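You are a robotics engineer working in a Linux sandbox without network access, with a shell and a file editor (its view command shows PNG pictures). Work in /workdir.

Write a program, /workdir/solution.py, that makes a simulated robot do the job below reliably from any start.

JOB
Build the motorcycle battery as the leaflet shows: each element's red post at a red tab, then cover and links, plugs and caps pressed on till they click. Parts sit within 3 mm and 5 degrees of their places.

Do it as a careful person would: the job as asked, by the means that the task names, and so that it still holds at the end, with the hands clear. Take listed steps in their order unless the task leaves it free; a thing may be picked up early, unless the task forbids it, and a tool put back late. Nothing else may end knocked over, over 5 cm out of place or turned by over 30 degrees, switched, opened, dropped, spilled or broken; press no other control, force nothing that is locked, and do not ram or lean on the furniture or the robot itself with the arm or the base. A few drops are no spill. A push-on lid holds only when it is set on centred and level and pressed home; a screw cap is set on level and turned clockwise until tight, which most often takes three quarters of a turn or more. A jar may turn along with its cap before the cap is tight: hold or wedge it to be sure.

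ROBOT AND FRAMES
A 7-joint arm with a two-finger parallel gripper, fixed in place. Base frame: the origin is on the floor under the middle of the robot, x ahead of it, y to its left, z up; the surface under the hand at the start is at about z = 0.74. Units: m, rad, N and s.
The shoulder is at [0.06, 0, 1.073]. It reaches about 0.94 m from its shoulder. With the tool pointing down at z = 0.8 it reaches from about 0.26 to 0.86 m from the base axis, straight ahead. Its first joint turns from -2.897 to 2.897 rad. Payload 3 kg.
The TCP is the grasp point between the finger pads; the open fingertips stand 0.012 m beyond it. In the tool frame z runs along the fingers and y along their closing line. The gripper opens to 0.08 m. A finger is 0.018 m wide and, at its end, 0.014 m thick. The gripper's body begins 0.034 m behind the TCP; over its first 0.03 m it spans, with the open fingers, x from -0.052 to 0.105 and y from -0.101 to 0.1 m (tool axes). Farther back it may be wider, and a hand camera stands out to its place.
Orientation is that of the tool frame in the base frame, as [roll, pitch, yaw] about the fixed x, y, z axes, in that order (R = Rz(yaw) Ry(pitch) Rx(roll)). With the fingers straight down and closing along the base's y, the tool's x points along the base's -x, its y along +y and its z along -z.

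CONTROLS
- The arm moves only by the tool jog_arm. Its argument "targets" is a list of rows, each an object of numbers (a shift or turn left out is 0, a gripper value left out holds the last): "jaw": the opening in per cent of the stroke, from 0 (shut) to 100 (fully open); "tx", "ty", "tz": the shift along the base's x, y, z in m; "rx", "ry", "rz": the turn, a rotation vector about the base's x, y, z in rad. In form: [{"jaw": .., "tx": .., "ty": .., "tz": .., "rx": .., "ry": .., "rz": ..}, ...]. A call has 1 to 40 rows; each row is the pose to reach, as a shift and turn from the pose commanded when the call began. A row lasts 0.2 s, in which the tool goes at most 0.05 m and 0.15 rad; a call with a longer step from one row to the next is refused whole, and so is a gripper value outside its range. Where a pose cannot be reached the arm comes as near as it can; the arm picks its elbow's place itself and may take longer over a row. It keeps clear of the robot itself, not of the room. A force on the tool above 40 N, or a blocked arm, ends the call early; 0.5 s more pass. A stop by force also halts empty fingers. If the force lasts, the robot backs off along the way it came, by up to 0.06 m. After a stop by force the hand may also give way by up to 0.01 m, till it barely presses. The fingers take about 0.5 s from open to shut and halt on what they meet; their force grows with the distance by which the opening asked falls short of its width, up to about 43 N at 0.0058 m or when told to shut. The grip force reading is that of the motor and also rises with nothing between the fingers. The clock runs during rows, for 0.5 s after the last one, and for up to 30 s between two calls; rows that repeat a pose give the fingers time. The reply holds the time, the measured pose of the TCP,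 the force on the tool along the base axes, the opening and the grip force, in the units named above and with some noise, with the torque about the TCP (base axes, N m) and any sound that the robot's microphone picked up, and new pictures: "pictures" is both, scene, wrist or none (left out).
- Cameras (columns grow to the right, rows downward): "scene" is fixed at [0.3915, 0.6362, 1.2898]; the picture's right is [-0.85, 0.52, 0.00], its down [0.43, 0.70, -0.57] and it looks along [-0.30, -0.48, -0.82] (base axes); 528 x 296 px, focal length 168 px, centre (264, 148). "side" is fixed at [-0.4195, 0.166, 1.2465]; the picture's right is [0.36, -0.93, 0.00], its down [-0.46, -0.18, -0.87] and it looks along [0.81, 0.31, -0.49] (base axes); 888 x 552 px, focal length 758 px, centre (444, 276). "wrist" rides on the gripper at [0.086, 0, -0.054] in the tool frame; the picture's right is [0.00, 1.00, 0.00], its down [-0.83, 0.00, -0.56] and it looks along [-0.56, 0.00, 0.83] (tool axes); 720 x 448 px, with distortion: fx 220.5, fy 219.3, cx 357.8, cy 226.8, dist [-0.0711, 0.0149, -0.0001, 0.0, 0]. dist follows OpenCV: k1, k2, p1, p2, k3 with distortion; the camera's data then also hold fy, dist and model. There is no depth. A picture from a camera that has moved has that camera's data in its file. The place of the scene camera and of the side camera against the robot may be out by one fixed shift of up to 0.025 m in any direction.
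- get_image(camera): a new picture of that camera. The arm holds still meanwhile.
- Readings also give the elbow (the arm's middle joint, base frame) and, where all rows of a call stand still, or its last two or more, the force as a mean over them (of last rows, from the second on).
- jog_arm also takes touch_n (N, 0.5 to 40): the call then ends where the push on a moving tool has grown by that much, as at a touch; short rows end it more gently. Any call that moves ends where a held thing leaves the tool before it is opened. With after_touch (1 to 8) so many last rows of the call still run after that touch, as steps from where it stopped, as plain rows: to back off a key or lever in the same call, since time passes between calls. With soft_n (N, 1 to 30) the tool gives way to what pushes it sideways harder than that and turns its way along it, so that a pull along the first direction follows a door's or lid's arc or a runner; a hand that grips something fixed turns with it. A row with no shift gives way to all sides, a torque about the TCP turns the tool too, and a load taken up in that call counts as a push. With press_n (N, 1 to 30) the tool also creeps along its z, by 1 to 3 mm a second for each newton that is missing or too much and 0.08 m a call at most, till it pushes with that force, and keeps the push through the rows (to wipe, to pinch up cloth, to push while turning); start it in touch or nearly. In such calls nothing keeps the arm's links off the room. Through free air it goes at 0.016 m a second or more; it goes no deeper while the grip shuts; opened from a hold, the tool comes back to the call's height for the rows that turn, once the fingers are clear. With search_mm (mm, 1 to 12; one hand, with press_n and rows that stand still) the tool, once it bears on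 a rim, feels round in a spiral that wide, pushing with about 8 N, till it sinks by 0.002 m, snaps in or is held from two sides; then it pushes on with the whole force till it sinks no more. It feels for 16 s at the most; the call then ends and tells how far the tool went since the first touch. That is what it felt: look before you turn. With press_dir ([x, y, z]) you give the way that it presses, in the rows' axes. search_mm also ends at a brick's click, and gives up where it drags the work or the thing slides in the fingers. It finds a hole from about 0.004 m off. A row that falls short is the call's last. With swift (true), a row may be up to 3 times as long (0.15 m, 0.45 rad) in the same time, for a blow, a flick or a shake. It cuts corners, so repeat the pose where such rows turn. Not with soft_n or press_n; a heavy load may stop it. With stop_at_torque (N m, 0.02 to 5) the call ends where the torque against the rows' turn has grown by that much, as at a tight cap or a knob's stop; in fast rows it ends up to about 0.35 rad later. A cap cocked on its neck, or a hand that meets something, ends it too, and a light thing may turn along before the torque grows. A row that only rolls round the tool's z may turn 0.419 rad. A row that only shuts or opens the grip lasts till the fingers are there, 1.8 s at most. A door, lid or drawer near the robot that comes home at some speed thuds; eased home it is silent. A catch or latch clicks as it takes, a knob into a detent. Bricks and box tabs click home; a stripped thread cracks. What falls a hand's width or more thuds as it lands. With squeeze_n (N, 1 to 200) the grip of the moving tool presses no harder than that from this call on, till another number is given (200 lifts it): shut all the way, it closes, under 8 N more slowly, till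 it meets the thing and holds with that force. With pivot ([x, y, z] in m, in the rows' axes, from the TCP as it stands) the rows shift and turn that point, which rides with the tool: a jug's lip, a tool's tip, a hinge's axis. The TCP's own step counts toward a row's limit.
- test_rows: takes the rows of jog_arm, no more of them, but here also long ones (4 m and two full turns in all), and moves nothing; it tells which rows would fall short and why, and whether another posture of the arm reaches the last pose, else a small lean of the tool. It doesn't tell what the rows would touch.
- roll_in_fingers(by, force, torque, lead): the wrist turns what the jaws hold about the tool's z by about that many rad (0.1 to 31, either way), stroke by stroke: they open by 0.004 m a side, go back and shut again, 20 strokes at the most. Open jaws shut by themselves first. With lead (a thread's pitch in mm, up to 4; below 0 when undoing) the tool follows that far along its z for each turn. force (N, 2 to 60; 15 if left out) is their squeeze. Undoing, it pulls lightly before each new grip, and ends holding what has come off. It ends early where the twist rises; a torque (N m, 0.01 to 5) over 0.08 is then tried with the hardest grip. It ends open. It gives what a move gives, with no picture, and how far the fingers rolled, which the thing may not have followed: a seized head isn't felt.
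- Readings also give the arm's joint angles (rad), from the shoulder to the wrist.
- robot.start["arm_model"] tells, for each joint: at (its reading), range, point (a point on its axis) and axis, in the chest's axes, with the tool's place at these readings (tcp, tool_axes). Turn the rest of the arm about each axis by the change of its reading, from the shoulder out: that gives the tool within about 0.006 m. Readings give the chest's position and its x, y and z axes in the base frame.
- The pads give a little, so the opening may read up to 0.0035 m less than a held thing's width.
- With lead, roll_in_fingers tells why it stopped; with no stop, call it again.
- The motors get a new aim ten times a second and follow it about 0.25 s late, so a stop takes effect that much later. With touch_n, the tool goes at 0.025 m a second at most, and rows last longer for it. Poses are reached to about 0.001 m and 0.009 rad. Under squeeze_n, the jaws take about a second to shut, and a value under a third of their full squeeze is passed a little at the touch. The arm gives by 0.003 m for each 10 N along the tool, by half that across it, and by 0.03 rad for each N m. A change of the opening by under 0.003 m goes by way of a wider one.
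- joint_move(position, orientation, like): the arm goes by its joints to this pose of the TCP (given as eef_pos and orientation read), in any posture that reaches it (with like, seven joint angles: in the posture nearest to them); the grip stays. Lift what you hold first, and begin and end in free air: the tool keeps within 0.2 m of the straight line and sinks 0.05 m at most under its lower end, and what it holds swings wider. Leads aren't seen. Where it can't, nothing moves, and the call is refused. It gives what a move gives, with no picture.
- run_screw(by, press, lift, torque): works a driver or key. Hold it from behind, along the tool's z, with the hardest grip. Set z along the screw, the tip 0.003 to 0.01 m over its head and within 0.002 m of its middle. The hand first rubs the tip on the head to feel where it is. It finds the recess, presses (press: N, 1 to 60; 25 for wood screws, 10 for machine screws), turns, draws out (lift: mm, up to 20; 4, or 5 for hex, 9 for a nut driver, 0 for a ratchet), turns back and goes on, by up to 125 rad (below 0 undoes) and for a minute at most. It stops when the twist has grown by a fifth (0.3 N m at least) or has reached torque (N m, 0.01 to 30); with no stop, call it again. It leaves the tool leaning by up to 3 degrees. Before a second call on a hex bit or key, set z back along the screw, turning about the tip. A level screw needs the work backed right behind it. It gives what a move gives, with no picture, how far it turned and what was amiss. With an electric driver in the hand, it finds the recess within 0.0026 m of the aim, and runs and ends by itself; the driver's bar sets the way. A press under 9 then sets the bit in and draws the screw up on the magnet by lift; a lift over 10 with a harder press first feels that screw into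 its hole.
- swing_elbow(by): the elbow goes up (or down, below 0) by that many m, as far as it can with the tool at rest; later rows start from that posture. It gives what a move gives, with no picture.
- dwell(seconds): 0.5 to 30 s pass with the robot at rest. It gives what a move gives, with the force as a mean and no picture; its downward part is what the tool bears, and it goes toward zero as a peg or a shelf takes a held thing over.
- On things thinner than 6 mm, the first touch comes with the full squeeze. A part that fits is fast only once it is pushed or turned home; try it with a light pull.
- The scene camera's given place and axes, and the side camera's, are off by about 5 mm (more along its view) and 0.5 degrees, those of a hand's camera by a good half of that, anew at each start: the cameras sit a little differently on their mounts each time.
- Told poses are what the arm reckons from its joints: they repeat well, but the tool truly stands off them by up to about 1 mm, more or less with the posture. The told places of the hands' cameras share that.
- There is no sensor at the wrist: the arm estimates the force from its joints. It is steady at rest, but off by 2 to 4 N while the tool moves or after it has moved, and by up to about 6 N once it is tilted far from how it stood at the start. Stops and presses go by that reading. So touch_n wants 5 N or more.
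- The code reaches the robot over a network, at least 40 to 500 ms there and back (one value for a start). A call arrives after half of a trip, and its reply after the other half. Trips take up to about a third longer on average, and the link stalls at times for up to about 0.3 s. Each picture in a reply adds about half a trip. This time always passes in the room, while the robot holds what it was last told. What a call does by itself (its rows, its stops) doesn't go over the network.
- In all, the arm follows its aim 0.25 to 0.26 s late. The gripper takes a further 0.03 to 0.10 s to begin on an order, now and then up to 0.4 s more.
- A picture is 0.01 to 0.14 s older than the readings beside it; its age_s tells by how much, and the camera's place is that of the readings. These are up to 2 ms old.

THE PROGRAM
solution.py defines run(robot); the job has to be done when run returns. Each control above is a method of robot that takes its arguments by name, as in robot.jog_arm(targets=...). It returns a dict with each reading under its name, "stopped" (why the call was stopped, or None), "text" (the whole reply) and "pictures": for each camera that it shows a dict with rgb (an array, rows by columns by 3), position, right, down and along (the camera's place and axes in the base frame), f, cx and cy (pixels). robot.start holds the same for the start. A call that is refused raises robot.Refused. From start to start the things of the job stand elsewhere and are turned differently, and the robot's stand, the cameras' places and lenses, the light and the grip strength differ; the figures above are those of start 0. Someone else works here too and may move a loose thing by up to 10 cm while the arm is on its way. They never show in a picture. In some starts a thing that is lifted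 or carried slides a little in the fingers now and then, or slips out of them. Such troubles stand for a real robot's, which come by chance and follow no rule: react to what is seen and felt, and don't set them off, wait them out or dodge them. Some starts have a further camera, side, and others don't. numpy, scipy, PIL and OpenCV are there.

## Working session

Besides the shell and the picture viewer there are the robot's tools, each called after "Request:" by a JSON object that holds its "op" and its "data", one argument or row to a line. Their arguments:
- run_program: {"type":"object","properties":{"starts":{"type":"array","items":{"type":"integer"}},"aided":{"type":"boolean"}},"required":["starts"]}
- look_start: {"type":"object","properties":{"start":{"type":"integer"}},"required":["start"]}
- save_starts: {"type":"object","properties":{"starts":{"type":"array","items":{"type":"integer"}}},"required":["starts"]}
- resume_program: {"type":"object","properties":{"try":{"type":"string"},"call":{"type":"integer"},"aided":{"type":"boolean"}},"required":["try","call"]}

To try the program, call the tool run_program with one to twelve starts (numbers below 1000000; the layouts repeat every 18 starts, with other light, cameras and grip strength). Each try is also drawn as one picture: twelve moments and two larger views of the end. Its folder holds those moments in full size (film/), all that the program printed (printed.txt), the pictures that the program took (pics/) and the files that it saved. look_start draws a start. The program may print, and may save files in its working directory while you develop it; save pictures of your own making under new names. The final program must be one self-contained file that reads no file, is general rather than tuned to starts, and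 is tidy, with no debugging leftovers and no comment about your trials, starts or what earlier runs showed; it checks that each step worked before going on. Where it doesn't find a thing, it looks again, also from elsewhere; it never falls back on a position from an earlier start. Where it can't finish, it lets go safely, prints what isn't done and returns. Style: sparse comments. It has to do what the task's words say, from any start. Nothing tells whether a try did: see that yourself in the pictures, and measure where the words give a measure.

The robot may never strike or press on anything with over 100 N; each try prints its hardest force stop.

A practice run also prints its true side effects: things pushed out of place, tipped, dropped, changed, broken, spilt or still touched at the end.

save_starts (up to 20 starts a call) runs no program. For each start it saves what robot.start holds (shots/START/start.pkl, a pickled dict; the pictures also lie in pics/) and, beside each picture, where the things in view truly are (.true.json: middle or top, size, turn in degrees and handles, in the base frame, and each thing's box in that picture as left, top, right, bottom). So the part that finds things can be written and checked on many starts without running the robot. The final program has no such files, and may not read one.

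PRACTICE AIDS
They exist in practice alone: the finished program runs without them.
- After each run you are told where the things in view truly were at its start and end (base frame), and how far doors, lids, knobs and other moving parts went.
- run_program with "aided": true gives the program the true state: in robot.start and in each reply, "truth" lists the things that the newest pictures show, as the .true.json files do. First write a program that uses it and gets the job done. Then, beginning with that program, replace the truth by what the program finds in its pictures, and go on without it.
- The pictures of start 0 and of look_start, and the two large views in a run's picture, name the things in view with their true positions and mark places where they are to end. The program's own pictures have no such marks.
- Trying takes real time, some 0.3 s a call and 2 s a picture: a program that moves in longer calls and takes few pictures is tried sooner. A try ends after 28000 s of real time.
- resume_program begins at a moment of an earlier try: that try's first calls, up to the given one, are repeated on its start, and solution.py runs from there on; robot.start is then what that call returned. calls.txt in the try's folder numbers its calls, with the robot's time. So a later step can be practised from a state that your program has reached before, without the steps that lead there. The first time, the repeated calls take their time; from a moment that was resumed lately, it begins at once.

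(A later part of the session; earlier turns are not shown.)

```bash
cd /workdir && cat src/a_geom.py src/b_models.py
```

```text
"""Builds the motorcycle battery of the leaflet, by the hand's camera and by touch.

The bench frame has its origin on the table under the middle of the case, x along the case and y away from the robot.
"""
import copy
import itertools
from dataclasses import dataclass, field
from functools import cached_property, lru_cache

import cv2
import numpy as np
from scipy.ndimage import grey_dilation
from scipy.spatial.transform import Rotation

MM = 0.001
UP = np.array([0.0, 0.0, 1.0])
TABLE = 0.74


class Trouble(Exception):
    """A step did not go as planned."""


# ---------------------------------------------------------------- poses

def pose(position=(0, 0, 0), rotvec=(0, 0, 0)):
    T = np.eye(4)
    T[:3, :3] = cv2.Rodrigues(np.array(rotvec, float))[0]
    T[:3, 3] = position
    return T


def shift(x=0.0, y=0.0, z=0.0):
    """A shift given in mm."""
    return pose(np.array([x, y, z]) * MM)


def turn(axis, degrees):
    return pose(rotvec=np.radians(degrees) * np.eye(3)["xyz".index(axis)])


def pointing(heading, tilt=0):
    """The tool pointing down, with its camera looking toward the heading and lowered by the tilt."""
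    return turn("z", heading) @ turn("y", 180 - tilt)


def inverse(T):
    return np.linalg.inv(T)


def carry(T, points):
    """Points moved by a pose, or by each of a stack of poses."""
    return points @ np.swapaxes(T[..., :3, :3], -1, -2) + (T[:3, 3] if T.ndim == 2 else T[:, None, :3, 3])


def rotvec(T):
    return Rotation.from_matrix(T[:3, :3]).as_rotvec()


def angle_between(A, B):
    return np.degrees(np.linalg.norm(rotvec(inverse(A) @ B)))


def tilt_of(T):
    return np.degrees(np.arccos(np.clip(T[2, 2], -1, 1)))


def distance(A, B):
    return np.linalg.norm(A[:3, 3] - B[:3, 3])


def bearing(v):
    return np.degrees(np.arctan2(v[1], v[0]))


def unit(v):
    v = np.asarray(v, float)
    return v / np.maximum(np.linalg.norm(v, axis=-1, keepdims=True), 1e-12)


def nudge(T, d):
    """T shifted by d[:3] and turned about its own origin by d[3:], both along the outer axes."""
    moved = pose(rotvec=d[3:]) @ T
    moved[:3, 3] = T[:3, 3] + d[:3]
    return moved


def grid(*axes):
    return np.stack(np.meshgrid(*axes, indexing="ij"), -1).reshape(-1, len(axes)).astype(float)


# ---------------------------------------------------------------- solid models (built in mm)

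def rectangle(length, width, z, x=0.0, y=0.0):
    return np.array([[x + sx * length / 2, y + sy * width / 2, z]
                     for sx, sy in ((-1, -1), (1, -1), (1, 1), (-1, 1))])


def circle(diameter, z, x=0.0, y=0.0, sides=24):
    a = np.arange(sides) * 2 * np.pi / sides
    return np.c_[x + diameter / 2 * np.cos(a), y + diameter / 2 * np.sin(a), np.full(sides, float(z))]


class Shape:
    """Convex solids, and the edges that a picture of them shows.

    A cue names the colour that an edge has on its inner side; edges without one aren't looked for.
    """

    def __init__(self, spacing=2.03):
        self.spacing = spacing
        self.solids, self.corners, self.bores, self.rows, self.cues = [], [], [], [], []

    def edge(self, a, b, face, other, cue, crease):
        count = max(1, round(np.linalg.norm(b - a) / self.spacing))
        for t in (np.arange(count) + 0.5) / count:
            self.rows.append(np.r_[(a + t * (b - a)) * MM, unit(b - a), face, other, crease])
            self.cues.append(cue)

    def solid(self, low, high, cue=None, creases=False, rims=(True, True)):
        """The hull of two level polygons, one above the other."""
        following = np.roll(np.arange(len(low)), -1)
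        sides = unit(np.cross(low[following] - low, high - low))
        normals = np.vstack([sides, UP, -UP])
        on_face = np.vstack([low, high[0], low[0]])
        self.solids.append((normals, np.sum(normals * on_face, 1) * MM, cue))
        self.corners.append(np.vstack([low, high]) * MM)
        for i, j in enumerate(following if cue else ()):
            self.edge(low[j], high[j], sides[i], sides[j], cue, False)
            if rims[0]:
                self.edge(low[j], low[i], -UP, sides[i], cue, False)
            if rims[1]:
                self.edge(high[i], high[j], UP, sides[i], cue, creases)
        return self

    def box(self, length, width, z0, z1, x=0.0, y=0.0, **options):
        return self.solid(rectangle(length, width, z0, x, y), rectangle(length, width, z1, x, y), **options)

    def cone(self, d0, d1, z0, z1, x=0.0, y=0.0, **options):
        return self.solid(circle(d0, z0, x, y), circle(d1, z1, x, y), **options)

    def mark(self, a, b, cue, normal=UP):
        """A line on a face; the cue lies to the left of the way from a to b."""
        self.edge(np.array(a, float), np.array(b, float), normal, 0 * UP, cue, False)
        return self

    def outline(self, points, cue):
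        for a, b in zip(points, np.roll(points, -1, 0)):
            self.mark(a, b, cue)
        return self

    def bore(self, diameter, z, x, y=0.0):
        self.bores.append(circle(diameter, z, x, y, 16) * MM)
        return self.outline(circle(diameter, z, x, y, 16), "dark")

    def done(self):
        rows = np.array(self.rows).reshape(-1, 13)
        self.points, self.along, self.face, self.other = (rows[:, i:i + 3] for i in (0, 3, 6, 9))
        self.crease, self.cues = rows[:, 12] > 0, np.array(self.cues)
        self.hull = np.vstack(self.corners)
        self.middle = (self.hull.min(0) + self.hull.max(0)) / 2
        self.radius = np.linalg.norm(self.hull - self.middle, axis=1).max()
        return self

    def hides(self, eye, points, margin=-0.2 * MM, only=None):
        """Which sight lines from the eye to the points (own axes) pass through the shape."""
        hidden = np.zeros(len(points), bool)
        rays = points - eye
        t = np.clip(rays @ (self.middle - eye) / np.sum(rays * rays, 1), 0, 1)
        near = np.flatnonzero(np.linalg.norm(eye + t[:, None] * rays - self.middle, axis=1) < self.radius + abs(margin))
        for normals, offsets, cue in self.solids:
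            if not len(near) or only not in (None, cue):
                continue
            rate = rays[near] @ normals.T
            t = (offsets + margin - normals @ eye) / np.where(np.abs(rate) < 1e-12, 1e-12, rate)
            enter = np.where(rate <= -1e-12, t, 0).max(1)
            leave = np.where(rate > -1e-12, t, 1).min(1)
            hidden[near] |= enter < np.minimum(leave, 1)
        return hidden

    def clearance(self, points):
        """About how far each point (own axes) is outside the shape."""
        return np.min([(points @ normals.T - offsets).max(-1) for normals, offsets, _ in self.solids], 0)


# ---------------------------------------------------------------- the things (origin under the middle)

CELLS = (np.arange(6) - 2.5) * 33
TABS = np.c_[CELLS, [-49, 49] * 3]
POST = 26
RIM = 105
STRIP_TOP = 13
OPEN_TO_TAKE, OPEN_TO_LEAVE, WIDE_OPEN = 12, 5.5, 80
STRIP_HOLES = (np.arange(6) - 2.5) * 45


def case_shape():
    shape = Shape(4.03).box(201, 101, 0, RIM).outline(rectangle(201, 101, RIM), "light")
    for x in CELLS:
        shape.outline(rectangle(30, 95, RIM, x), "dark")
    return shape.done()


def element_shape(fallen=False):
    """Upright, its outer plates are in shadow; fallen, they show olive within a bluish frame."""
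    width, plate = (88, "olive") if fallen else (91.3, "dark")
    shape = Shape().box(23.1, width, 0, 78.4).box(17, 93, 0, 82.5)
    for side in (-1, 1):
        normal, x, y = np.array([side, 0.0, 0.0]), side * 11.55, side * width / 2
        shape.mark((x, -y, 0), (x, y, 0), "either", normal)
        shape.mark((x, y, 12), (x, y, 78.4), plate, normal).mark((x, -y, 78.4), (x, -y, 12), plate, normal)
        for span in ((-44, -36), (-16, 16), (36, 44)):
            a, b = span[::-1] if fallen else span
            shape.mark((x, side * a, 78.4), (x, side * b, 78.4), plate if fallen else "blue", normal)
    for y, cue in ((-POST, "red"), (POST, None)):
        shape.box(25.9, 15.6, 83.7, 90.8, y=y, cue=cue)
        shape.cone(8.7, 8.7, 90.8, 107.6, y=y, cue=cue, rims=(False, False))
        shape.cone(8.7, 4.4, 107.6, 113, y=y, cue=cue, rims=(False, True))
    return shape.outline(rectangle(25.9, 15.6, 90.8, y=POST), "either").done()


def cover_shape():
    shape = Shape(3.03).box(209, 109, 0, 15, cue="dark").box(196, 22, 15, 26, cue="dark", creases=True)
    shape.outline(circle(25, 15, CELLS[0], -POST), "red").outline(circle(25, 15, CELLS[-1], -POST), "blue")
    for x in CELLS:
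        for y, z in ((-POST, 15), (0, 26), (POST, 15)):
            shape.bore(12, z, x, y)
    return shape.done()


def link_shape():
    shape = Shape(1.53).box(49.6, 16.8, 0, 7.6, cue="grey", creases=True)
    shape.solid(rectangle(20, 16.8, 7.6), rectangle(13, 16.8, 23), cue="grey", creases=True, rims=(False, True))
    return shape.bore(11.5, 7.6, -16.5).bore(11.5, 7.6, 16.5).done()


def plug_shape():
    shape = Shape(1.53).cone(9, 9, 0, 8.7, cue="yellow", rims=(True, False)).cone(18.3, 18.3, 8.7, 24.9, cue="yellow")
    return shape.cone(18.3, 16, 24.9, 27, cue="yellow", rims=(False, True)).done()


def cap_shape(colour):
    return Shape(1.53).cone(19, 19, 0, 22.7, cue=colour).cone(19, 15, 22.7, 26, cue=colour, rims=(False, True)).done()


def strip_shape():
    shape = Shape(4.03).box(260, 32, 0, STRIP_TOP).outline(rectangle(260, 32, STRIP_TOP), "light")
    for x in STRIP_HOLES:
        shape.bore(12, STRIP_TOP, x)
    return shape.done()


def leaflet_shape():
    """A board that leans back on its stand, with its origin in the middle of its lower edge."""
    shape = Shape(12.03).solid(rectangle(430, 170, 0, y=85), rectangle(430, 12, 255, y=164))
    normal = unit([0, -255, 158])
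    shape.mark((-213, 0, 1), (213, 0, 1), "light", normal)
    shape.mark((213, 0, 1), (213, 79, 128), "light", normal).mark((-213, 79, 128), (-213, 0, 1), "light", normal)
    return shape.done()


def tabs_shape():
    shape = Shape()
    for x, y in TABS:
        shape.box(30, 14, RIM - 22, RIM + 1, x, y)
    return shape.done()


CASE, STRIP, LEAFLET, FALLEN_ELEMENT = case_shape(), strip_shape(), leaflet_shape(), element_shape(fallen=True)
RED_TABS, RED_POST = tabs_shape(), Shape().box(26, 16, 83, 91, y=-POST).box(9, 9, 91, 113, y=-POST).done()
NEST = Shape().box(254, 152, 0, 9).box(222, 122, 0, 26).done()
POCKET = Shape().box(50, 120, -5, 14).done()
NEXT_STATION = Shape().box(200, 700, 0, 150, x=640, y=100).done()


@lru_cache(None)
def hand_shape(opening):
    """What the hand hides from its own camera (tool axes), at an opening in whole mm."""
    shape = Shape().box(44, 204, -70, -34)
    for side in (-1, 1):
        inner = side * opening / 2
        shape.box(19, 15, -9, 12.5, y=inner + side * 7).box(22, 27, -35, -22, y=inner + side * 14)
        shape.solid(rectangle(22, 16, -22, y=inner + side * 19), rectangle(20, 12, -8, y=inner + side * 9))
    return shape.done()


def box_skin(low, high, step):
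    """Points on the faces of a box."""
    axes = [np.linspace(a, b, 1 + int(np.ceil((b - a) / step))) for a, b in zip(low, high)]
    points = grid(*axes)
    return points[np.any(np.isclose(points, low) | np.isclose(points, high), 1)]


@lru_cache(None)
def hand_points(shut, opened):
    """Points on the hand (tool axes) while its jaws move between two openings, and which of them are fingertips."""
    a, b = shut / 2, opened / 2
    pad = box_skin((-9, a, -8), (9, b + 14, 12), 7)
    finger = np.vstack([pad, box_skin((-10, a + 6, -34), (10, b + 27, -18), 11)])
    rest = np.vstack([box_skin((-22, -101, -34), (22, 101, -34), 12), box_skin((-31, -102, -90), (31, 102, -48), 16),
                      box_skin((-52, -18, -86), (-31, 18, -46), 12), box_skin((64, -22, -88), (110, 22, -66), 12),
                      box_skin((40, -22, -58), (96, 22, -46), 12), box_skin((-45, -45, -150), (45, 45, -100), 30)])
    points = np.vstack([finger, finger * [1, -1, 1], rest])
    return points * MM, points[:, 2] > -9


@dataclass(eq=False)
class Kind:
    """A sort of part, with the ways it may rest, be held and be set in (mm, degrees).

    Each grip gives the heading of the tool on the part, the part's width there, places for the TCP and a cost.
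    The tool may lean so far when it sets the part in; flats are points, with their normals, to press on.
    """
    name: str
    shape: Shape
    grips: list
    angles: range
    spins: range
    entry: float
    cue: str = None
    clicks: bool = False
    lean: float = 31
    flats: list = ()

    @cached_property
    def rests(self):
        """Groups of poses on a level surface: upright, upside down and on its side."""
        def resting(R):
            corners = carry(R, self.shape.hull)
            return pose(-np.r_[carry(R, self.shape.middle)[:2], corners[:, 2].min()]) @ R
        yaws = range(0, 180, 12) if len(self.spins) == 2 else [0]
        return [[turn("z", yaw) @ resting(turn("x", roll)) for yaw in span]
                for roll, span in ((0, yaws), (180, yaws), (90, range(0, 360, 15)))]

    @cached_property
    def grasps(self):
        """Tool poses on the part that give the pads enough hold, with the width and a cost for each."""
        groups = []
        for heading, width, holds, extra in self.grips:
            poses = np.array([turn("z", heading) @ shift(x, 0, z) @ pointing(0, angle)
                              for x, z in holds for angle in self.angles])
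            pad = grid(np.arange(-8, 9), [width / 2 - 0.5], np.arange(-7, 12)) * MM
            hand = hand_points(width + 2, width + OPEN_TO_TAKE)[0]
            contact = np.array([np.sum(self.shape.clearance(carry(G, pad)) < 0) for G in poses])
            contact = contact * [self.shape.clearance(carry(G, hand)).min() > 0.5 * MM for G in poses]
            contact = contact / contact.max()
            aside = np.linalg.norm(poses[:, :2, 3], axis=1) / MM
            cost = extra + 2 * (1 - contact) + (aside / 70) ** 2 + aside / 100
            good = contact > (0.25 if extra else 0.45)
            groups.append((poses[good], np.full(good.sum(), width), cost[good]))
        return tuple(np.concatenate(column) for column in zip(*groups))


ALL_ROUND = range(-180, 180, 5)
SMALL_HOLDS = np.vstack([grid([0], [24.5, 26, 27.5]), grid([-7.5, 7.5], [10, 17, 22])])
END_HOLDS = np.vstack([grid([0], [13.5, 15, 16.5]), grid([-7.5, 7.5], [4, 10, 16])])
RIB_HOLDS = grid([-80, -66, -45, -20, 0, 20, 45, 66, 80], [28, 29.5, 31])
POST_HOLDS = [(0, 107), (-4, 107), (4, 107), (-4, 103), (4, 103)]
ELEMENT = Kind("element", element_shape(), [(heading, 60.7, POST_HOLDS, 0) for heading in (0, 180)],
               range(-130, 140, 10), range(1), 93, lean=3,
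               flats=[(point, point * [1, 0, 0] / 11.5) for point in grid((-11.5, 11.5), [0], [42])])
COVER = Kind("cover", cover_shape(), [(heading, 22, RIB_HOLDS, 0) for heading in (0, 180)],
             range(-30, 50, 5), range(1), 26, lean=50,
             flats=[(point, UP) for point in grid(range(-92, 100, 46), (-42, 42), [15])])
LINK = Kind("link", link_shape(), [(0, 16.8, SMALL_HOLDS, 0), (90, 49.6, END_HOLDS, 2)],
            ALL_ROUND, range(0, 360, 180), 11, "grey")
PLUG = Kind("plug", plug_shape(), [(0, 18.3, SMALL_HOLDS, 0)], ALL_ROUND, range(0, 360, 10), 9, "yellow", clicks=True)
RED_CAP, BLUE_CAP = (Kind(f"{colour} cap", cap_shape(colour), [(0, 19, SMALL_HOLDS, 0)], ALL_ROUND, range(0, 360, 10),
                          11, colour, clicks=True) for colour in ("red", "blue"))
SMALL_KINDS = (PLUG, RED_CAP, BLUE_CAP, LINK)
```

```bash
cd /workdir && cat src/c_vision.py
```

```text
# ---------------------------------------------------------------- pictures

NOMINAL_MOUNT = shift(86, 0, -54.7) @ turn("y", -34.2) @ turn("z", 90)
TABLE_COLOUR = np.array([195, 182, 150], np.float32)
EDGE_NOISE, BLEED = 0.7, 0.4


class View:
    """A picture from the hand's camera, with the tool's pose and opening when it was taken."""

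    def __init__(self, picture, tool, width, mount, gain):
        self.rgb = picture["rgb"] * np.asarray(gain, np.float32)
        self.focal = np.array([picture["f"], picture.get("fy", picture["f"])])
        self.centre = np.array([picture["cx"], picture["cy"]]) - 0.5
        self.dist = np.asarray(picture.get("dist", np.zeros(5)), float)
        self.size = np.array(self.rgb.shape[1::-1])
        self.tool, self.hand = tool, hand_shape(round(width / MM))
        self.camera = tool @ mount
        self.masks = {}

    @property
    def eye(self):
        return self.camera[:3, 3]

    def mounted(self, mount):
        view = copy.copy(self)
        view.camera = self.tool @ mount
        return view

    def bend(self, xy):
        k1, k2, p1, p2, k3 = self.dist
        x, y = xy[..., 0], xy[..., 1]
        r2 = np.minimum(x * x + y * y, 9.0)
        radial = 1 + r2 * (k1 + r2 * (k2 + r2 * k3))
        return np.stack([x * radial + 2 * p1 * x * y + p2 * (r2 + 2 * x * x),
                         y * radial + p1 * (r2 + 2 * y * y) + 2 * p2 * x * y], -1)

    def project(self, points):
        q = (points - self.eye) @ self.camera[:3, :3]
        return self.bend(q[..., :2] / np.maximum(q[..., 2:], 1e-3)) * self.focal + self.centre

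    def unbend(self, pixels):
        bent = (np.asarray(pixels, float) - self.centre) / self.focal
        xy = bent.copy()
        for _ in range(10):
            xy += bent - self.bend(xy)
        return xy

    def on_level(self, pixels, z):
        """Where the sight lines of the pixels reach a height."""
        xy = self.unbend(pixels)
        rays = np.concatenate([xy, np.ones_like(xy[..., :1])], -1) @ self.camera[:3, :3].T
        return self.eye + rays * (z - self.eye[2]) / np.minimum(rays[..., 2:], -1e-3)

    def inside(self, pixels, border=3):
        return np.all((pixels >= border) & (pixels <= self.size - 1 - border), -1)

    def sample(self, pixels):
        pixels = np.asarray(pixels, np.float32)
        return cv2.remap(self.rgb, pixels[..., 0], pixels[..., 1], cv2.INTER_CUBIC, borderMode=cv2.BORDER_REPLICATE)

    def hidden(self, points, blockers, margin=0.7 * MM):
        hidden = ~self.inside(self.project(points))
        for shape, T in [(self.hand, self.tool), *blockers]:
            back = inverse(T)
            hidden |= shape.hides(carry(back, self.eye), carry(back, points), margin)
        return hidden

    def coloured(self, cue):
        r, g, b = np.moveaxis(cv2.GaussianBlur(self.rgb, (0, 0), 0.7), -1, 0)
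        total = r + g + b + 30
        if cue == "red":
            return (r - g) / total > 0.17
        if cue == "blue":
            return (b - r) / total > 0.12
        if cue == "yellow":
            return ((g - b) / total > 0.15) & (g > 0.6 * r)
        return ((b - r > -0.048 * total) | (total < 240) & (b - r > -0.07 * total)) & (b - r < 0.1 * total)

    def blobs(self, cue, least=5, but=()):
        """The middles of the patches of a colour, but for where certain bodies are."""
        mask = self.coloured(cue).astype(np.uint8)
        if but:
            pixels = np.argwhere(mask)
            mask[tuple(pixels.T)] = ~self.hidden(self.on_level(pixels[:, ::-1], TABLE), but, 4 * MM)
        _, _, stats, middles = cv2.connectedComponentsWithStats(mask)
        return middles[1:][stats[1:, cv2.CC_STAT_AREA] >= least]

    def silhouette(self, shape, T, border=3, bores=True):
        """A small image of the shape, 1 inside and -1 in a band around it, and the pixel of its first corner."""
        pixels = [self.project(carry(T, corners)) for corners in shape.corners]
        low = np.floor(np.vstack(pixels).min(0)).astype(int) - border
        size = np.minimum(np.ceil(np.vstack(pixels).max(0)).astype(int) + border + 1 - low, 300)

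        def drawn(polygons):
            fine = np.zeros(3 * size[::-1], np.uint8)
            for corners in polygons:
                cv2.fillConvexPoly(fine, cv2.convexHull(np.round(3 * (corners - low) + 1).astype(np.int32)), 1)
            return fine[1::3, 1::3].astype(np.float32)

        inner, holes = drawn(pixels), drawn(self.project(carry(T, rim)) for rim in shape.bores if bores)
        return inner * (2 - holes) - cv2.dilate(inner, np.ones((2 * border - 1,) * 2, np.uint8)), low


def window(image, low, size):
    """A part of an image, with zeros beyond its border."""
    return cv2.warpAffine(image, np.float32([[1, 0, -low[0]], [0, 1, -low[1]]]), (int(size[0]), int(size[1])),
                          flags=cv2.INTER_NEAREST)


def likeness(mask, template):
    """How well a silhouette fits at each place of a mask (1 coloured, -1 not, 0 out of sight); 1 is a perfect fit."""
    inner = np.maximum(template, 0)
    filled = cv2.matchTemplate(mask, inner, cv2.TM_CCORR)
    spilled = cv2.matchTemplate(np.maximum(mask, 0), inner - template, cv2.TM_CCORR)
    return (filled - spilled) / max(inner.sum(), 1)


def cue_level(cue, rgb):
    """How much of the cue a colour has, in steps of about one clear edge."""
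    r, g, b = np.moveaxis(np.maximum(rgb, 0), -1, 0)
    total = r + g + b + 30
    if cue in ("light", "dark", "either"):
        return np.log(total) * (-10 if cue == "dark" else 10)
    if cue in ("grey", "olive"):
        return 25 * (b - r) / total if cue == "grey" else 35 * (r - b) / total - 2 * np.log(total)
    return {"red": 12 * (r - g), "blue": 12 * (b - r), "yellow": 18 * (g - b)}[cue] / (total + 250)


def visible_edges(view, shape, T, blockers):
    """The edge points that the view should show: their indices, the ways into the shape, and their cues."""
    eye = carry(inverse(T), view.eye)
    sight = unit(eye - shape.points)
    front, second = np.sum(shape.face * sight, 1), np.sum(shape.other * sight, 1)
    marks = ~shape.other.any(1)
    contour = np.where(marks, front > 0.2, front * second < 0)
    crease = shape.crease & (front > 0.15) & (second > 0.15)
    index = np.flatnonzero(contour | crease)
    index = index[~shape.hides(eye, shape.points[index])]
    index = index[~view.hidden(carry(T, shape.points[index]), blockers)]
    inward = np.where((front[index] > 0)[:, None], np.cross(shape.face[index], shape.along[index]),
                      np.cross(shape.along[index], shape.other[index]))
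    # A contour that has more of the same colour right behind it doesn't show.
    outward = unit(np.cross(shape.along[index], sight[index]))
    outward *= -np.sign(np.sum(outward * inward, 1))[:, None]
    beyond = eye + 3 * (shape.points[index] + 0.8 * MM * outward - eye)
    keep = np.ones(len(index), bool)
    for cue in set(shape.cues[index]):
        same = (shape.cues[index] == cue) & ~marks[index] & ~crease[index]
        keep[same] = ~shape.hides(eye, beyond[same], 0, cue)
    return index[keep], inward[keep], np.where(crease[index], "light", shape.cues[index])[keep]


def find_edges(view, shape, T, blockers, reach):
    """Edge points of the shape, the pixels where the view shows them, their outward normals there, how clear they
    are, and how much lighter their inner side is."""
    index, inward, cues = visible_edges(view, shape, T, blockers)
    points = shape.points[index]
    if not len(points):
        return points, np.zeros((0, 2)), np.zeros((0, 2)), np.zeros(0), np.zeros(0)
    pixels = view.project(carry(T, points))
    tangent = unit(view.project(carry(T, points + 1e-4 * shape.along[index])) - pixels)
    normal = tangent[:, ::-1] * [1, -1]
    normal *= -np.sign(np.sum(normal * (view.project(carry(T, points + 1e-4 * inward)) - pixels), 1))[:, None]
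    steps = np.arange(-reach - 2, reach + 2.01, 0.5)
    line = pixels[:, None] + steps[:, None] * normal[:, None]
    profile = sum(view.sample(line + k * tangent[:, None]) for k in (-0.8, 0, 0.8)) / 3
    slope = np.linalg.norm(profile[:, 2:] - profile[:, :-2], axis=2)
    contrast = np.zeros((len(points), len(steps) - 8))
    for cue in set(cues):
        level = cue_level(cue, profile[cues == cue])
        wide, narrow = level[:, 1:-7] - level[:, 7:-1], 2.5 * (level[:, 3:-5] - level[:, 5:-3])
        sign = np.sign(wide) if cue == "either" else 1
        contrast[cues == cue] = np.minimum(sign * wide, sign * narrow)
    before, here, after = slope[:, 2:-4], slope[:, 3:-3], slope[:, 4:-2]
    strength = np.clip(contrast, 0, 1) * np.clip(here / 10, 0, 1) * ((here >= before) & (here > after))
    merit = strength * (1 + 0.15 * np.log1p(np.maximum(contrast, 0))) * np.exp(-0.5 * (steps[4:-4] / reach) ** 2)
    best = np.arange(len(points)), merit.argmax(1)
    fine = 0.25 * (after - before)[best] / np.maximum((2 * here - before - after)[best], 1e-6)
    offset = steps[4:-4][best[1]] + np.clip(fine, -0.3, 0.3)
    light = cue_level("light", profile)
    return (points, pixels + offset[:, None] * normal, normal, strength[best],
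            np.tanh((light[:, :-8] - light[:, 8:])[best] / 10))


def adjust(scene, count, reaches):
    """Fit count unknowns, each thought to be within about 1 of 0, to the edges in pictures.

    scene(x) lists (view, shape, pose, blockers). Gives x, the share of edge points that were met, and their number.
    One more unknown tells how far light areas bleed into dark ones.
    """
    count += 1
    x = np.zeros(count)
    for reach in reaches:
        found = [find_edges(*item, reach) for item in scene(x[:-1])]
        strength, lighter = (np.concatenate([edges[i] for edges in found]) for i in (3, 4))

        def misses(y):
            return BLEED * y[-1] * lighter + np.concatenate(
                [np.sum((view.project(carry(T, points)) - pixels) * normal, 1)
                 for (view, _, T, _), (points, pixels, normal, _, _) in zip(scene(y[:-1]), found)])

        miss = misses(x)
        slopes = np.array([misses(x + step) - miss for step in 0.01 * np.eye(count)]).T / 0.01
        for scale in (0.7, 0.4, 0.25, 0.25):
            weight = strength / (1 + (miss / (scale * reach)) ** 2) ** 2 / EDGE_NOISE ** 2
            step = -np.linalg.solve(slopes.T @ (slopes * weight[:, None]) + np.eye(count),
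                                    slopes.T @ (weight * miss) + x)
            x, miss = x + step, miss + slopes @ step
    return x[:-1], np.sum(np.minimum(1, 2 * strength) * (np.abs(miss) < 0.8)) / max(len(miss), 1), len(miss)


def in_si(spread):
    return np.r_[np.array(spread[:3]) * MM, np.radians(spread[3:])]


def fit(views, shape, T, spread, blockers=(), reaches=(4, 2.5, 1.5), pivot=None):
    """Fit a pose that may be off by the spread (mm, degrees) along and about the pivot's axes."""
    pivot = pose(carry(T, shape.middle)) if pivot is None else pivot
    ways, local = np.diag(in_si(spread))[np.nonzero(spread)], inverse(pivot) @ T

    def moved(x):
        return pivot @ pose(*np.split(x @ ways, 2)) @ local

    x, support, count = adjust(lambda x: [(view, shape, moved(x), blockers) for view in views], len(ways), reaches)
    return moved(x), support, count


def sweep(views, shape, poses, blockers, offset=4 * MM):
    """The one among many poses at which the shape is most clearly lighter than what is around its marks."""
    light = np.flatnonzero(shape.cues == "light")
    light = light[::max(1, len(light) // 30)]
    inward = np.cross(shape.face[light], shape.along[light])
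    probes = np.vstack([shape.points[light] + offset * inward, shape.points[light] - offset * inward])
    score = np.zeros(len(poses))
    for view in views:
        level = np.where(table_in_sight(view, blockers, 20) > 0, cue_level("light", view.rgb), np.nan)
        level = np.pad(level, 1, constant_values=np.nan)
        for part in np.array_split(np.arange(len(poses)), 1 + len(poses) // 5000):
            pixels = np.clip(view.project(carry(poses[part], probes)) + 1.5, 0, view.size + 1).astype(int)
            inner, outer = np.split(level[pixels[..., 1], pixels[..., 0]], 2, axis=1)
            score[part] += np.nansum(np.clip(inner - outer, -1, 1), 1)
    return poses[score.argmax()]


def table_in_sight(view, blockers, height, within=None):
    """A mask of the pixels whose sight lines come down to a height (mm) over the table unhindered."""
    columns, rows = (np.arange(1.5, size, 4) for size in view.size)
    points = view.on_level(grid(rows, columns)[:, ::-1], TABLE + height * MM)
    free = np.ones(len(points), bool) if within is None else within(points)
    free[free] = ~view.hidden(points[free], blockers, 2.5 * MM)
    free = free.reshape(len(rows), len(columns)).astype(np.float32)
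    return cv2.resize(free, tuple(view.size), interpolation=cv2.INTER_NEAREST)
```

```bash
cd /workdir && cat src/d_world.py
```

```text
# ---------------------------------------------------------------- what stands where

SIGHT_RANGE = 0.4


@dataclass(eq=False)
class Thing:
    kind: Kind
    pose: np.ndarray
    views: list = field(default_factory=list)

    @property
    def body(self):
        return self.kind.shape, self.pose

    @property
    def middle(self):
        return carry(self.pose, self.kind.shape.middle)

    def overlaps(self, other):
        if np.linalg.norm(self.middle - other.middle) > self.kind.shape.radius + other.kind.shape.radius:
            return False
        return other.kind.shape.clearance(carry(inverse(other.pose) @ self.pose, self.kind.shape.points)).min() < -4 * MM


def find_case(view):
    """The bench frame, from the pattern of the red tabs on the case; None if the view doesn't show it."""
    tabs = TABS * MM @ [1, 1j]
    spots = view.on_level(view.blobs("red", 4), TABLE + (RIM - 4) * MM)[:, :2] @ [1, 1j]
    guesses = []
    for a, b in itertools.permutations(spots, 2):
        for first in (0, 2) if abs(abs(b - a) - 66 * MM) < 8 * MM else ():
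            expected = a + (tabs - tabs[first]) * (b - a) / abs(b - a)
            nearest = spots[np.abs(expected[:, None] - spots).argmin(1)]
            met = np.abs(nearest - expected) < 14 * MM
            if met.sum() >= 4:
                along = np.sum((nearest[met] - nearest[met].mean()) * np.conj(tabs[met] - tabs[met].mean()))
                along /= abs(along)
                guesses.append((met.sum(), np.mean(nearest[met] - tabs[met] * along), along))
    fits = []
    for _, middle, along in sorted(guesses, key=lambda guess: -guess[0])[:12]:
        along *= np.sign((middle * np.conj(along)).imag)
        guess = pose((middle.real, middle.imag, TABLE), UP * np.angle(along))
        bench, support, count = fit([view], CASE, guess, (8, 8, 3, 0, 0, 3), reaches=(6, 4, 2.5, 1.5))
        if support > 0.55 and count > 250:
            fits.append((support, pose(UP * (TABLE - bench[2, 3])) @ bench))
    return max(fits, key=lambda result: result[0], default=(0, None))[1]


def white_balance(view, bench):
    spots = carry(bench, grid(range(-150, 400, 10), range(-200, 100, 10), [0]) * MM)
    spots = spots[~view.hidden(spots, [(CASE, bench)])]
    return TABLE_COLOUR / np.median(view.sample(view.project(spots)[None])[0], 0)


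def calibrate(views, bench):
    """The camera's true mount and the bench frame, from views of the empty case with the tool turned many ways."""
    mount_spread, bench_spread = in_si((3, 3, 3, 0.4, 0.4, 0.4)), in_si((8, 8, 0, 0, 0, 2))

    def solved(x):
        return nudge(NOMINAL_MOUNT, x[:6] * mount_spread), nudge(bench, x[6:] * bench_spread)

    def scene(x):
        mount, frame = solved(x)
        return [(view.mounted(mount), CASE, frame, []) for view in views]

    x, support, _ = adjust(scene, 12, (12, 9, 6, 4, 3, 2, 1.5, 1.5))
    return (*solved(x), support)


def element_probes():
    """Points on and by an element with their normals, and how much it counts if they look red or bluish."""
    red = np.vstack([grid([-9, 9], [-POST - 5, -POST + 5], [88]), grid([0], [-POST], [96, 102, 108])])
    groups = [(red, 0 * UP, (2, 0)), (red * [1, -1, 1], 0 * UP, (-1, 1)),
              (grid([0], (-POST - 15, -POST + 15, POST - 15, POST + 15), (100, 110)), 0 * UP, (-1, 0)),
              (grid([0], [-42, -12, 0, 12, 42], [82]), UP, (-0.5, 1)), (grid([0], range(-40, 41, 20), [0]), -UP, (-0.5, 1))]
    for side in (-1, 1):
        frame = np.vstack([grid([side * 10], (-46.5, 46.5), range(4, 80, 12)),
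                           grid([side * 10], (-40, -13, 0, 13, 40), (-0.5, 80.5))])
        inside = np.vstack([grid([side * 11.5], (-36, 36), (10, 30, 50, 70)), grid([side * 11.5], (-12, 12), (10, 40, 70))])
        groups += [(grid([0], [side * 46], range(10, 80, 15)), (0, side, 0), (-0.5, 1)),
                   (frame, (side, 0, 0), (0, 1)), (inside, (side, 0, 0), (-1, -2))]
    return [np.vstack([np.broadcast_to(group[i], (len(group[0]), len(group[i]) if i else 3)) for group in groups])
            for i in range(3)]


def fallen_guesses(view, pixel, levels):
    """Poses of an element, in any attitude and resting on one of the levels (mm), whose red post is at a pixel."""
    points, normals, shown = element_probes()
    r, g, b = np.moveaxis(cv2.GaussianBlur(view.rgb, (0, 0), 0.8), -1, 0)
    blue = (b - r) / (r + g + b + 30)
    bluish = np.maximum(cv2.morphologyEx(blue, cv2.MORPH_TOPHAT, np.ones((9, 9))) / 0.02 - 0.4, blue / 0.02 + 2)
    maps = np.clip(np.dstack([view.coloured("red"), bluish]), 0, 1).astype(np.float32)
    maps[..., 1] *= 1 - cv2.dilate(maps[..., 0], np.ones((3, 3)))
    strap, random = np.array([0, -POST, 95]) * MM, np.random.default_rng(0)

    def placed(x):
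        poses = np.tile(np.eye(4), (len(x), 1, 1))
        poses[:, :3, :3] = (Rotation.from_rotvec(x[:, :3] * [1, 1, 0]) * Rotation.from_rotvec(x[:, :3] * UP)).as_matrix()
        height = -carry(poses, np.vstack([ELEMENT.shape.corners[0], ELEMENT.shape.corners[4][24:25]]) - strap)[..., 2].min(1)
        height += np.maximum(x[:, 3], 0) * MM
        poses[:, :3, 3] = view.on_level(pixel + x[:, 4:], TABLE + height[:, None]) - poses[:, :3, :3] @ strap
        return poses

    def score(x, blur):
        poses, blurred = placed(x), cv2.GaussianBlur(cv2.dilate(maps, np.ones((1 + int(blur),) * 2)), (0, 0), blur)
        probes = carry(poses, points * MM)
        facing = np.sum(unit(view.eye - probes) * (normals @ np.swapaxes(poses[:, :3, :3], 1, 2)), -1)
        column, row = np.moveaxis(np.clip(view.project(probes) + 0.5, 0, view.size - 1).astype(int), -1, 0)
        return np.sum(np.sum(blurred[row, column] * shown, -1) * np.where(normals.any(1), np.clip(4 * facing, 0, 1), 1), 1)

    x = grid(*[np.linspace(-1.8, 1.8, 17)] * 2, np.arange(24) * np.pi / 12, levels, [0], [0])
    x = x[np.linalg.norm(x[:, :2], axis=1) < 1.95]
    x = x[np.argsort(-score(x, 3))[:40]]
    for spread in np.geomspace(1, 0.15, 8):
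        tries = x[:, None] + spread * random.normal(size=(len(x), 60, 6)) * [0.12, 0.12, 0.12, 8, 4, 4]
        scores = score(tries.reshape(-1, 6), 0.7 + 2 * spread).reshape(len(x), -1)
        x = np.take_along_axis(tries, np.argsort(-scores)[:, :6, None], 1).mean(1)
        x = x[np.argsort(-scores.max(1))[:max(6, len(x) * 3 // 4)]]
    return placed(x)


def fit_large(view, kind, guesses, blockers, reaches):
    """The best fit of an element or the cover from several guesses; one that comes out nearly level is made level."""
    def fitted(T):
        shape = FALLEN_ELEMENT if kind is ELEMENT and tilt_of(T) > 25 else kind.shape
        return fit([view], shape, T, (4, 4, 3, 3, 3, 4), blockers, reaches)

    def merit(result):
        return result[1] * min(result[2], 120)

    T, support, count = max(map(fitted, guesses), key=merit)
    if tilt_of(T) > 4 and 0.35 < support < 0.9:
        # The many straight edges of a fallen part can hold the fit a little off its true pose.
        fits = [fitted(pose(way * 3 * MM) @ T) for way in np.vstack([np.eye(3), -np.eye(3)])]
        T, support, count = max(fits + [(T, support, count)], key=merit)
    if tilt_of(T) < 4:
        levels = TABLE + np.array([0, 5] if kind is ELEMENT else [0]) * MM
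        top, z = carry(T, kind.shape.hull.max(0) * UP), levels[np.abs(levels - T[2, 3]).argmin()]
        level = pose(np.r_[top[:2], z if T[2, 3] < z + 5 * MM else T[2, 3]]) @ turn("z", bearing(T[:3, 0]))
        upright = fit([view], kind.shape, level, (3, 3, 0, 0, 0, 2), blockers)
        if upright[1] > support - 0.1:
            return upright
    return T, support, count


class World:
    """The bench with its fixtures, the loose parts on it and the parts that are built in."""

    def __init__(self, bench, views):
        self.bench, self.case, self.cover = bench, bench, None
        self.loose, self.built, self.holes = [], [], []
        self.unmapped = 30 * MM  # the height that things not yet seen may reach
        self.fixtures = [(CASE, bench), (NEST, bench), (NEXT_STATION, bench)]
        self.front_edge, self.tape = self.find_front_edge(views[0]), self.find_tape(views)
        self.find_fixture(views, LEAFLET, range(-300, 400, 12), range(120, 340, 4), np.arange(-30, 31, 1.5))
        strip = self.find_fixture(views, STRIP, range(-200, 400, 4), range(-220, -80, 3), (-3, 0, 3))
        if strip is not None:
            self.holes = [strip @ shift(x, 0, STRIP_TOP - 8.7) for x in STRIP_HOLES]

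    def find_front_edge(self, view):
        ys = np.arange(-400, -160, 2)
        pixels = view.project(carry(self.bench, grid(ys, np.arange(-100, 300, 10), [0])[:, [1, 0, 2]] * MM))
        pixels = pixels.reshape(len(ys), -1, 2)
        level = cue_level("yellow", view.sample(pixels)) - cue_level("yellow", TABLE_COLOUR)
        other = np.mean(view.inside(pixels) & (np.abs(level) > 0.3), 1) > 0.5
        return ys[other].max(initial=ys[0])

    def find_tape(self, views):
        """The x of the yellow line that runs across the bench."""
        xs, ys = np.arange(300, 540, 2), np.arange(-220, 100, 10)
        points = carry(self.bench, grid(xs, ys, [0]) * MM)
        yellow = np.zeros(len(points))
        for view in views:
            column, row = np.clip(view.project(points) + 0.5, 0, view.size - 1).astype(int).T
            yellow += view.coloured("yellow")[row, column] & ~view.hidden(points, self.fixtures[:2])
        yellow = np.convolve(yellow.reshape(len(xs), -1).sum(1), np.ones(7), "same")
        return xs[yellow.argmax()] if yellow.max() > 50 else np.inf

    def find_fixture(self, views, shape, xs, ys, yaws):
        poses = np.repeat([self.bench @ turn("z", yaw) for yaw in yaws], len(xs) * len(ys), 0)
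        poses[:, :3, 3] = np.tile(carry(self.bench, grid(xs, ys, [0]) * MM), (len(yaws), 1))
        guess = sweep(views, shape, poses, self.fixtures)
        T, support, _ = fit(views, shape, guess, (8, 8, 0, 0, 0, 2), self.fixtures, (6, 4, 2.5, 2))
        self.debug = getattr(self, "debug", []) + [(inverse(self.bench) @ T, support)]
        if support < 0.3:
            return None
        self.fixtures.append((shape, T))
        return T

    def bodies(self, but=()):
        return self.fixtures + [thing.body for thing in self.loose + self.built if thing not in but]

    def blockers(self, but=None):
        """All bodies but the small loose parts."""
        things = self.built + self.of_kind(ELEMENT) + self.of_kind(COVER)
        return self.fixtures + [thing.body for thing in things if thing is not but]

    def over_case(self, point, margin=10):
        return CASE.clearance(carry(inverse(self.case), point[None]) * [1, 1, 0])[0] < margin * MM

    def of_kind(self, kind):
        return [thing for thing in self.loose if thing.kind is kind]

    def on_bench(self, points, beyond=0):
        x, y, _ = np.moveaxis(carry(inverse(self.bench), points) / MM, -1, 0)
        return (x > -430 - beyond) & (x < 540) & (y > self.front_edge + 4 - beyond) & (y < 400)

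    def observe(self, view, held=()):
        """Bring the loose parts up to date with what the view shows."""
        self.follow_large(view, list(held))
        for kind in SMALL_KINDS:
            self.follow_small(view, kind, self.blockers() + list(held))

    def follow_large(self, view, held):
        for thing in self.of_kind(ELEMENT) + self.of_kind(COVER):
            if np.linalg.norm(thing.middle - view.eye) < SIGHT_RANGE:
                # One picture tells little of how far off a fallen part is.
                ray = unit(thing.middle - thing.views[0].eye) * MM if thing.views and tilt_of(thing.pose) > 4 else 0 * UP
                guesses = [pose(ray * depth) @ thing.pose for depth in (range(-15, 20, 5) if ray.any() else [0])]
                T, support, count = fit_large(view, thing.kind, guesses, self.blockers(thing) + held, (4, 2.5, 1.5))
                if count > 100 and support > 0.6:
                    thing.pose, thing.views = T, [view]
                    self.note_pocket(thing)
                elif count > 80 and support < 0.5:
                    self.loose.remove(thing)
        for kind, guesses, needed in self.large_guesses(view, held):
            T, support, count = fit_large(view, kind, guesses, self.blockers() + held, (8, 6, 4, 2.5, 1.5))
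            new = Thing(kind, T, [view])
            known = [old for old in self.loose + self.built if old.kind is kind]
            if support > needed and count > 120 and all(np.linalg.norm(new.middle - old.middle) > 20 * MM for old in known):
                self.loose = [t for t in self.loose if kind.shape.clearance(carry(inverse(T), t.middle)) > 3 * MM] + [new]
                self.note_pocket(new)

    def note_pocket(self, thing):
        """An element that stands level, just above the table, shows where a pocket of the rack is."""
        T = thing.pose
        if thing.kind is ELEMENT and T[2, 2] > 0.9999 and abs(T[2, 3] - TABLE - 5 * MM) < MM:
            others = [(shape, P) for shape, P in self.fixtures if shape is not POCKET or distance(T, P) > 30 * MM]
            self.fixtures = others + [(POCKET, T)]

    def missing(self, kind):
        return {ELEMENT: 6, COVER: 1}[kind] > sum(thing.kind is kind for thing in self.loose + self.built)

    def large_guesses(self, view, held):
        """Poses of the cover and of elements that would account for red and blue patches not yet explained."""
        def unexplained(pixels, height):
            spots = view.on_level(pixels, TABLE + height * MM)
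            spots = spots[self.on_bench(spots, 50) & (np.linalg.norm(spots - view.eye, axis=1) < SIGHT_RANGE + 0.15)]
            return spots[~view.hidden(spots, self.blockers() + held, 5 * MM)]

        for red, blue in itertools.product(*(unexplained(view.blobs(cue, 20), 15) for cue in ("red", "blue"))):
            if self.missing(COVER) and abs(np.linalg.norm(blue - red) - 165 * MM) < 10 * MM:
                yield COVER, [pose((red + blue) / 2) @ turn("z", bearing(blue - red)) @ shift(0, POST, -15)], 0.55
        for pixel in view.blobs("red", 120)[:, None]:
            for strap in unexplained(pixel, 97) if self.missing(ELEMENT) else ():
                yaws = bearing(self.bench[:3, 0]) + np.arange(4) * 90
                yield ELEMENT, [pose(strap) @ turn("z", yaw) @ shift(0, POST, -92) for yaw in yaws], 0.65
        if not self.missing(ELEMENT):
            return
        red = [(RED_TABS, self.case)] + [(RED_POST, thing.pose) if thing.kind is ELEMENT else thing.body
                                         for thing in self.loose + self.built if thing.kind in (ELEMENT, COVER, RED_CAP)]
        for pixel in view.blobs("red", 40, but=red + held):
            levels = [10, 40] if len(unexplained(pixel[None], 40)) else []
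            if any(self.over_case(view.on_level(pixel, TABLE + height * MM), 40) for height in (130, 170, 210)):
                levels += [RIM - 40, RIM + 5]
            if levels and self.missing(ELEMENT):
                yield ELEMENT, fallen_guesses(view, pixel, levels), 0.62

    def colour_mask(self, view, cue, blockers):
        """1 where the view shows the colour on the table, -1 where it doesn't, 0 where it can't tell."""
        height, beyond = (0, 0) if cue == "grey" else (STRIP_TOP + 3, 30)
        if height not in view.masks:
            view.masks[height] = table_in_sight(view, blockers, height, lambda points: self.on_bench(points, beyond) & (
                np.linalg.norm(points - view.eye, axis=1) < SIGHT_RANGE + 0.05))
        mask = np.where(view.coloured(cue), 1, -1).astype(np.float32) * view.masks[height]
        if cue == "yellow":
            pixels = np.argwhere(mask > 0)
            x = carry(inverse(self.bench), view.on_level(pixels[:, ::-1], TABLE))[:, 0] / MM
            mask[tuple(pixels[np.abs(x - self.tape) < 11].T)] = 0
        if cue == "grey":
            mask[(mask < 0) & (cv2.dilate(view.coloured("yellow").astype(np.uint8), np.ones((5, 5))) > 0)] = -0.3
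        return mask

    def follow_small(self, view, kind, blockers):
        mask = view.masks[kind.cue] = self.colour_mask(view, kind.cue, blockers)
        known, seen = self.of_kind(kind), []
        left = mask.copy()
        patches = cv2.morphologyEx((mask > 0).astype(np.uint8), cv2.MORPH_CLOSE, np.ones((5, 5)))
        _, labels, stats, _ = cv2.connectedComponentsWithStats(patches)
        for label in np.flatnonzero(stats[:, cv2.CC_STAT_AREA] >= 50)[1:]:
            for _ in range(6):
                pixels = np.argwhere((labels == label) & (left > 0))[:, ::-1]
                thing = self.recognise(view, kind, left, pixels, blockers) if len(pixels) >= 50 else None
                if thing is None or any(np.linalg.norm(thing.middle - other.middle) < 15 * MM for other in seen):
                    break
                seen.append(thing)
                template, low = view.silhouette(*thing.body, bores=False)
                left[window(np.abs(template), -low, view.size) > 0] = 0
        for thing in known:
            replaced = any(np.linalg.norm(thing.middle - new.middle) < 15 * MM for new in seen)
            if replaced or self.match(view, *thing.body, left) < -0.4:
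                self.loose.remove(thing)
        self.loose = [old for old in self.loose if not (old.kind.cue and any(old.overlaps(new) for new in seen))] + seen

    def match(self, view, shape, T, mask):
        """From 1, where the view shows just this silhouette, through 0, where it can't tell, to -1."""
        if not view.inside(view.project(carry(T, shape.middle))):
            return 0.0
        template, low = view.silhouette(shape, T)
        return likeness(window(mask, low, template.shape[::-1]), template)[0, 0]

    def best_rest(self, view, kind, rests, mask, pixel, slack):
        """The rest pose and place, within slack pixels of one pixel, whose silhouette fits the mask best."""
        middle = kind.shape.middle
        height = TABLE + carry(rests[0], middle)[2]
        spot = pose(np.r_[view.on_level(pixel, height)[:2], TABLE])
        best = -np.inf, None, None
        for rest in rests:
            template, low = view.silhouette(kind.shape, spot @ rest)
            scores = likeness(window(mask, low - slack, np.array(template.shape[::-1]) + 2 * slack), template)
            if scores.max() > best[0]:
                best = scores.max(), rest, pixel + np.unravel_index(scores.argmax(), scores.shape)[::-1] - slack
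        score, rest, pixel = best
        return score, pose(np.r_[view.on_level(pixel, height)[:2], TABLE]) @ rest, pixel

    def recognise(self, view, kind, mask, pixels, blockers):
        """The part that accounts best for some of the pixels of a patch, if there is one."""
        own = np.minimum(mask, 0)
        own[pixels[:, 1], pixels[:, 0]] = 1
        slack = np.ptp(pixels, axis=0) // 2 + 2
        pixel = (pixels.min(0) + pixels.max(0)) / 2
        if slack.max() > 100:
            return None
        score, T, pixel = self.best_rest(view, kind, kind.rests[0][::2], own, pixel, slack)
        if score < 0.05 or np.linalg.norm(T[:3, 3] - view.eye) > SIGHT_RANGE:
            return None
        guesses = [self.best_rest(view, kind, rests, own, pixel, 6)[1] for rests in kind.rests]
        if kind is PLUG:
            guesses += [hole for hole in self.holes if distance(hole, guesses[0]) < 15 * MM]
        earlier = [old for thing in self.of_kind(kind) if distance(thing.pose, T) < 35 * MM for old in thing.views]
        earlier = list(dict.fromkeys(earlier))
        options = []
        for rank, guess in enumerate(guesses):
            yaw = 8 if rank == 2 or kind is LINK else 0
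            T, support, _ = fit([view], kind.shape, guess, (2, 2, 0, 0, 0, yaw), blockers, (3, 2, 1.5))
            scores = [self.match(old, kind.shape, T, old.masks[kind.cue]) for old in earlier]
            score = self.match(view, kind.shape, T, view.masks[kind.cue])
            merit = score + 0.5 * support + (np.mean(np.maximum(scores, 0)) if scores else 0) + (0.1, 0, 0, 0.1)[rank]
            if score > 0.2 and support > 0.4 and score + support > 0.95:
                options.append((merit, T, [old for old, s in zip(earlier, scores) if s > 0.3], (rank, score, support)))
        if not options:
            return None
        _, T, views, dbg = max(options, key=lambda option: option[0])
        thing = Thing(kind, T, views[:2] + views[2:][-1:] + [view])
        thing.debug = dbg, [(o[3][0], round(o[0], 2)) for o in options]
        return thing
```

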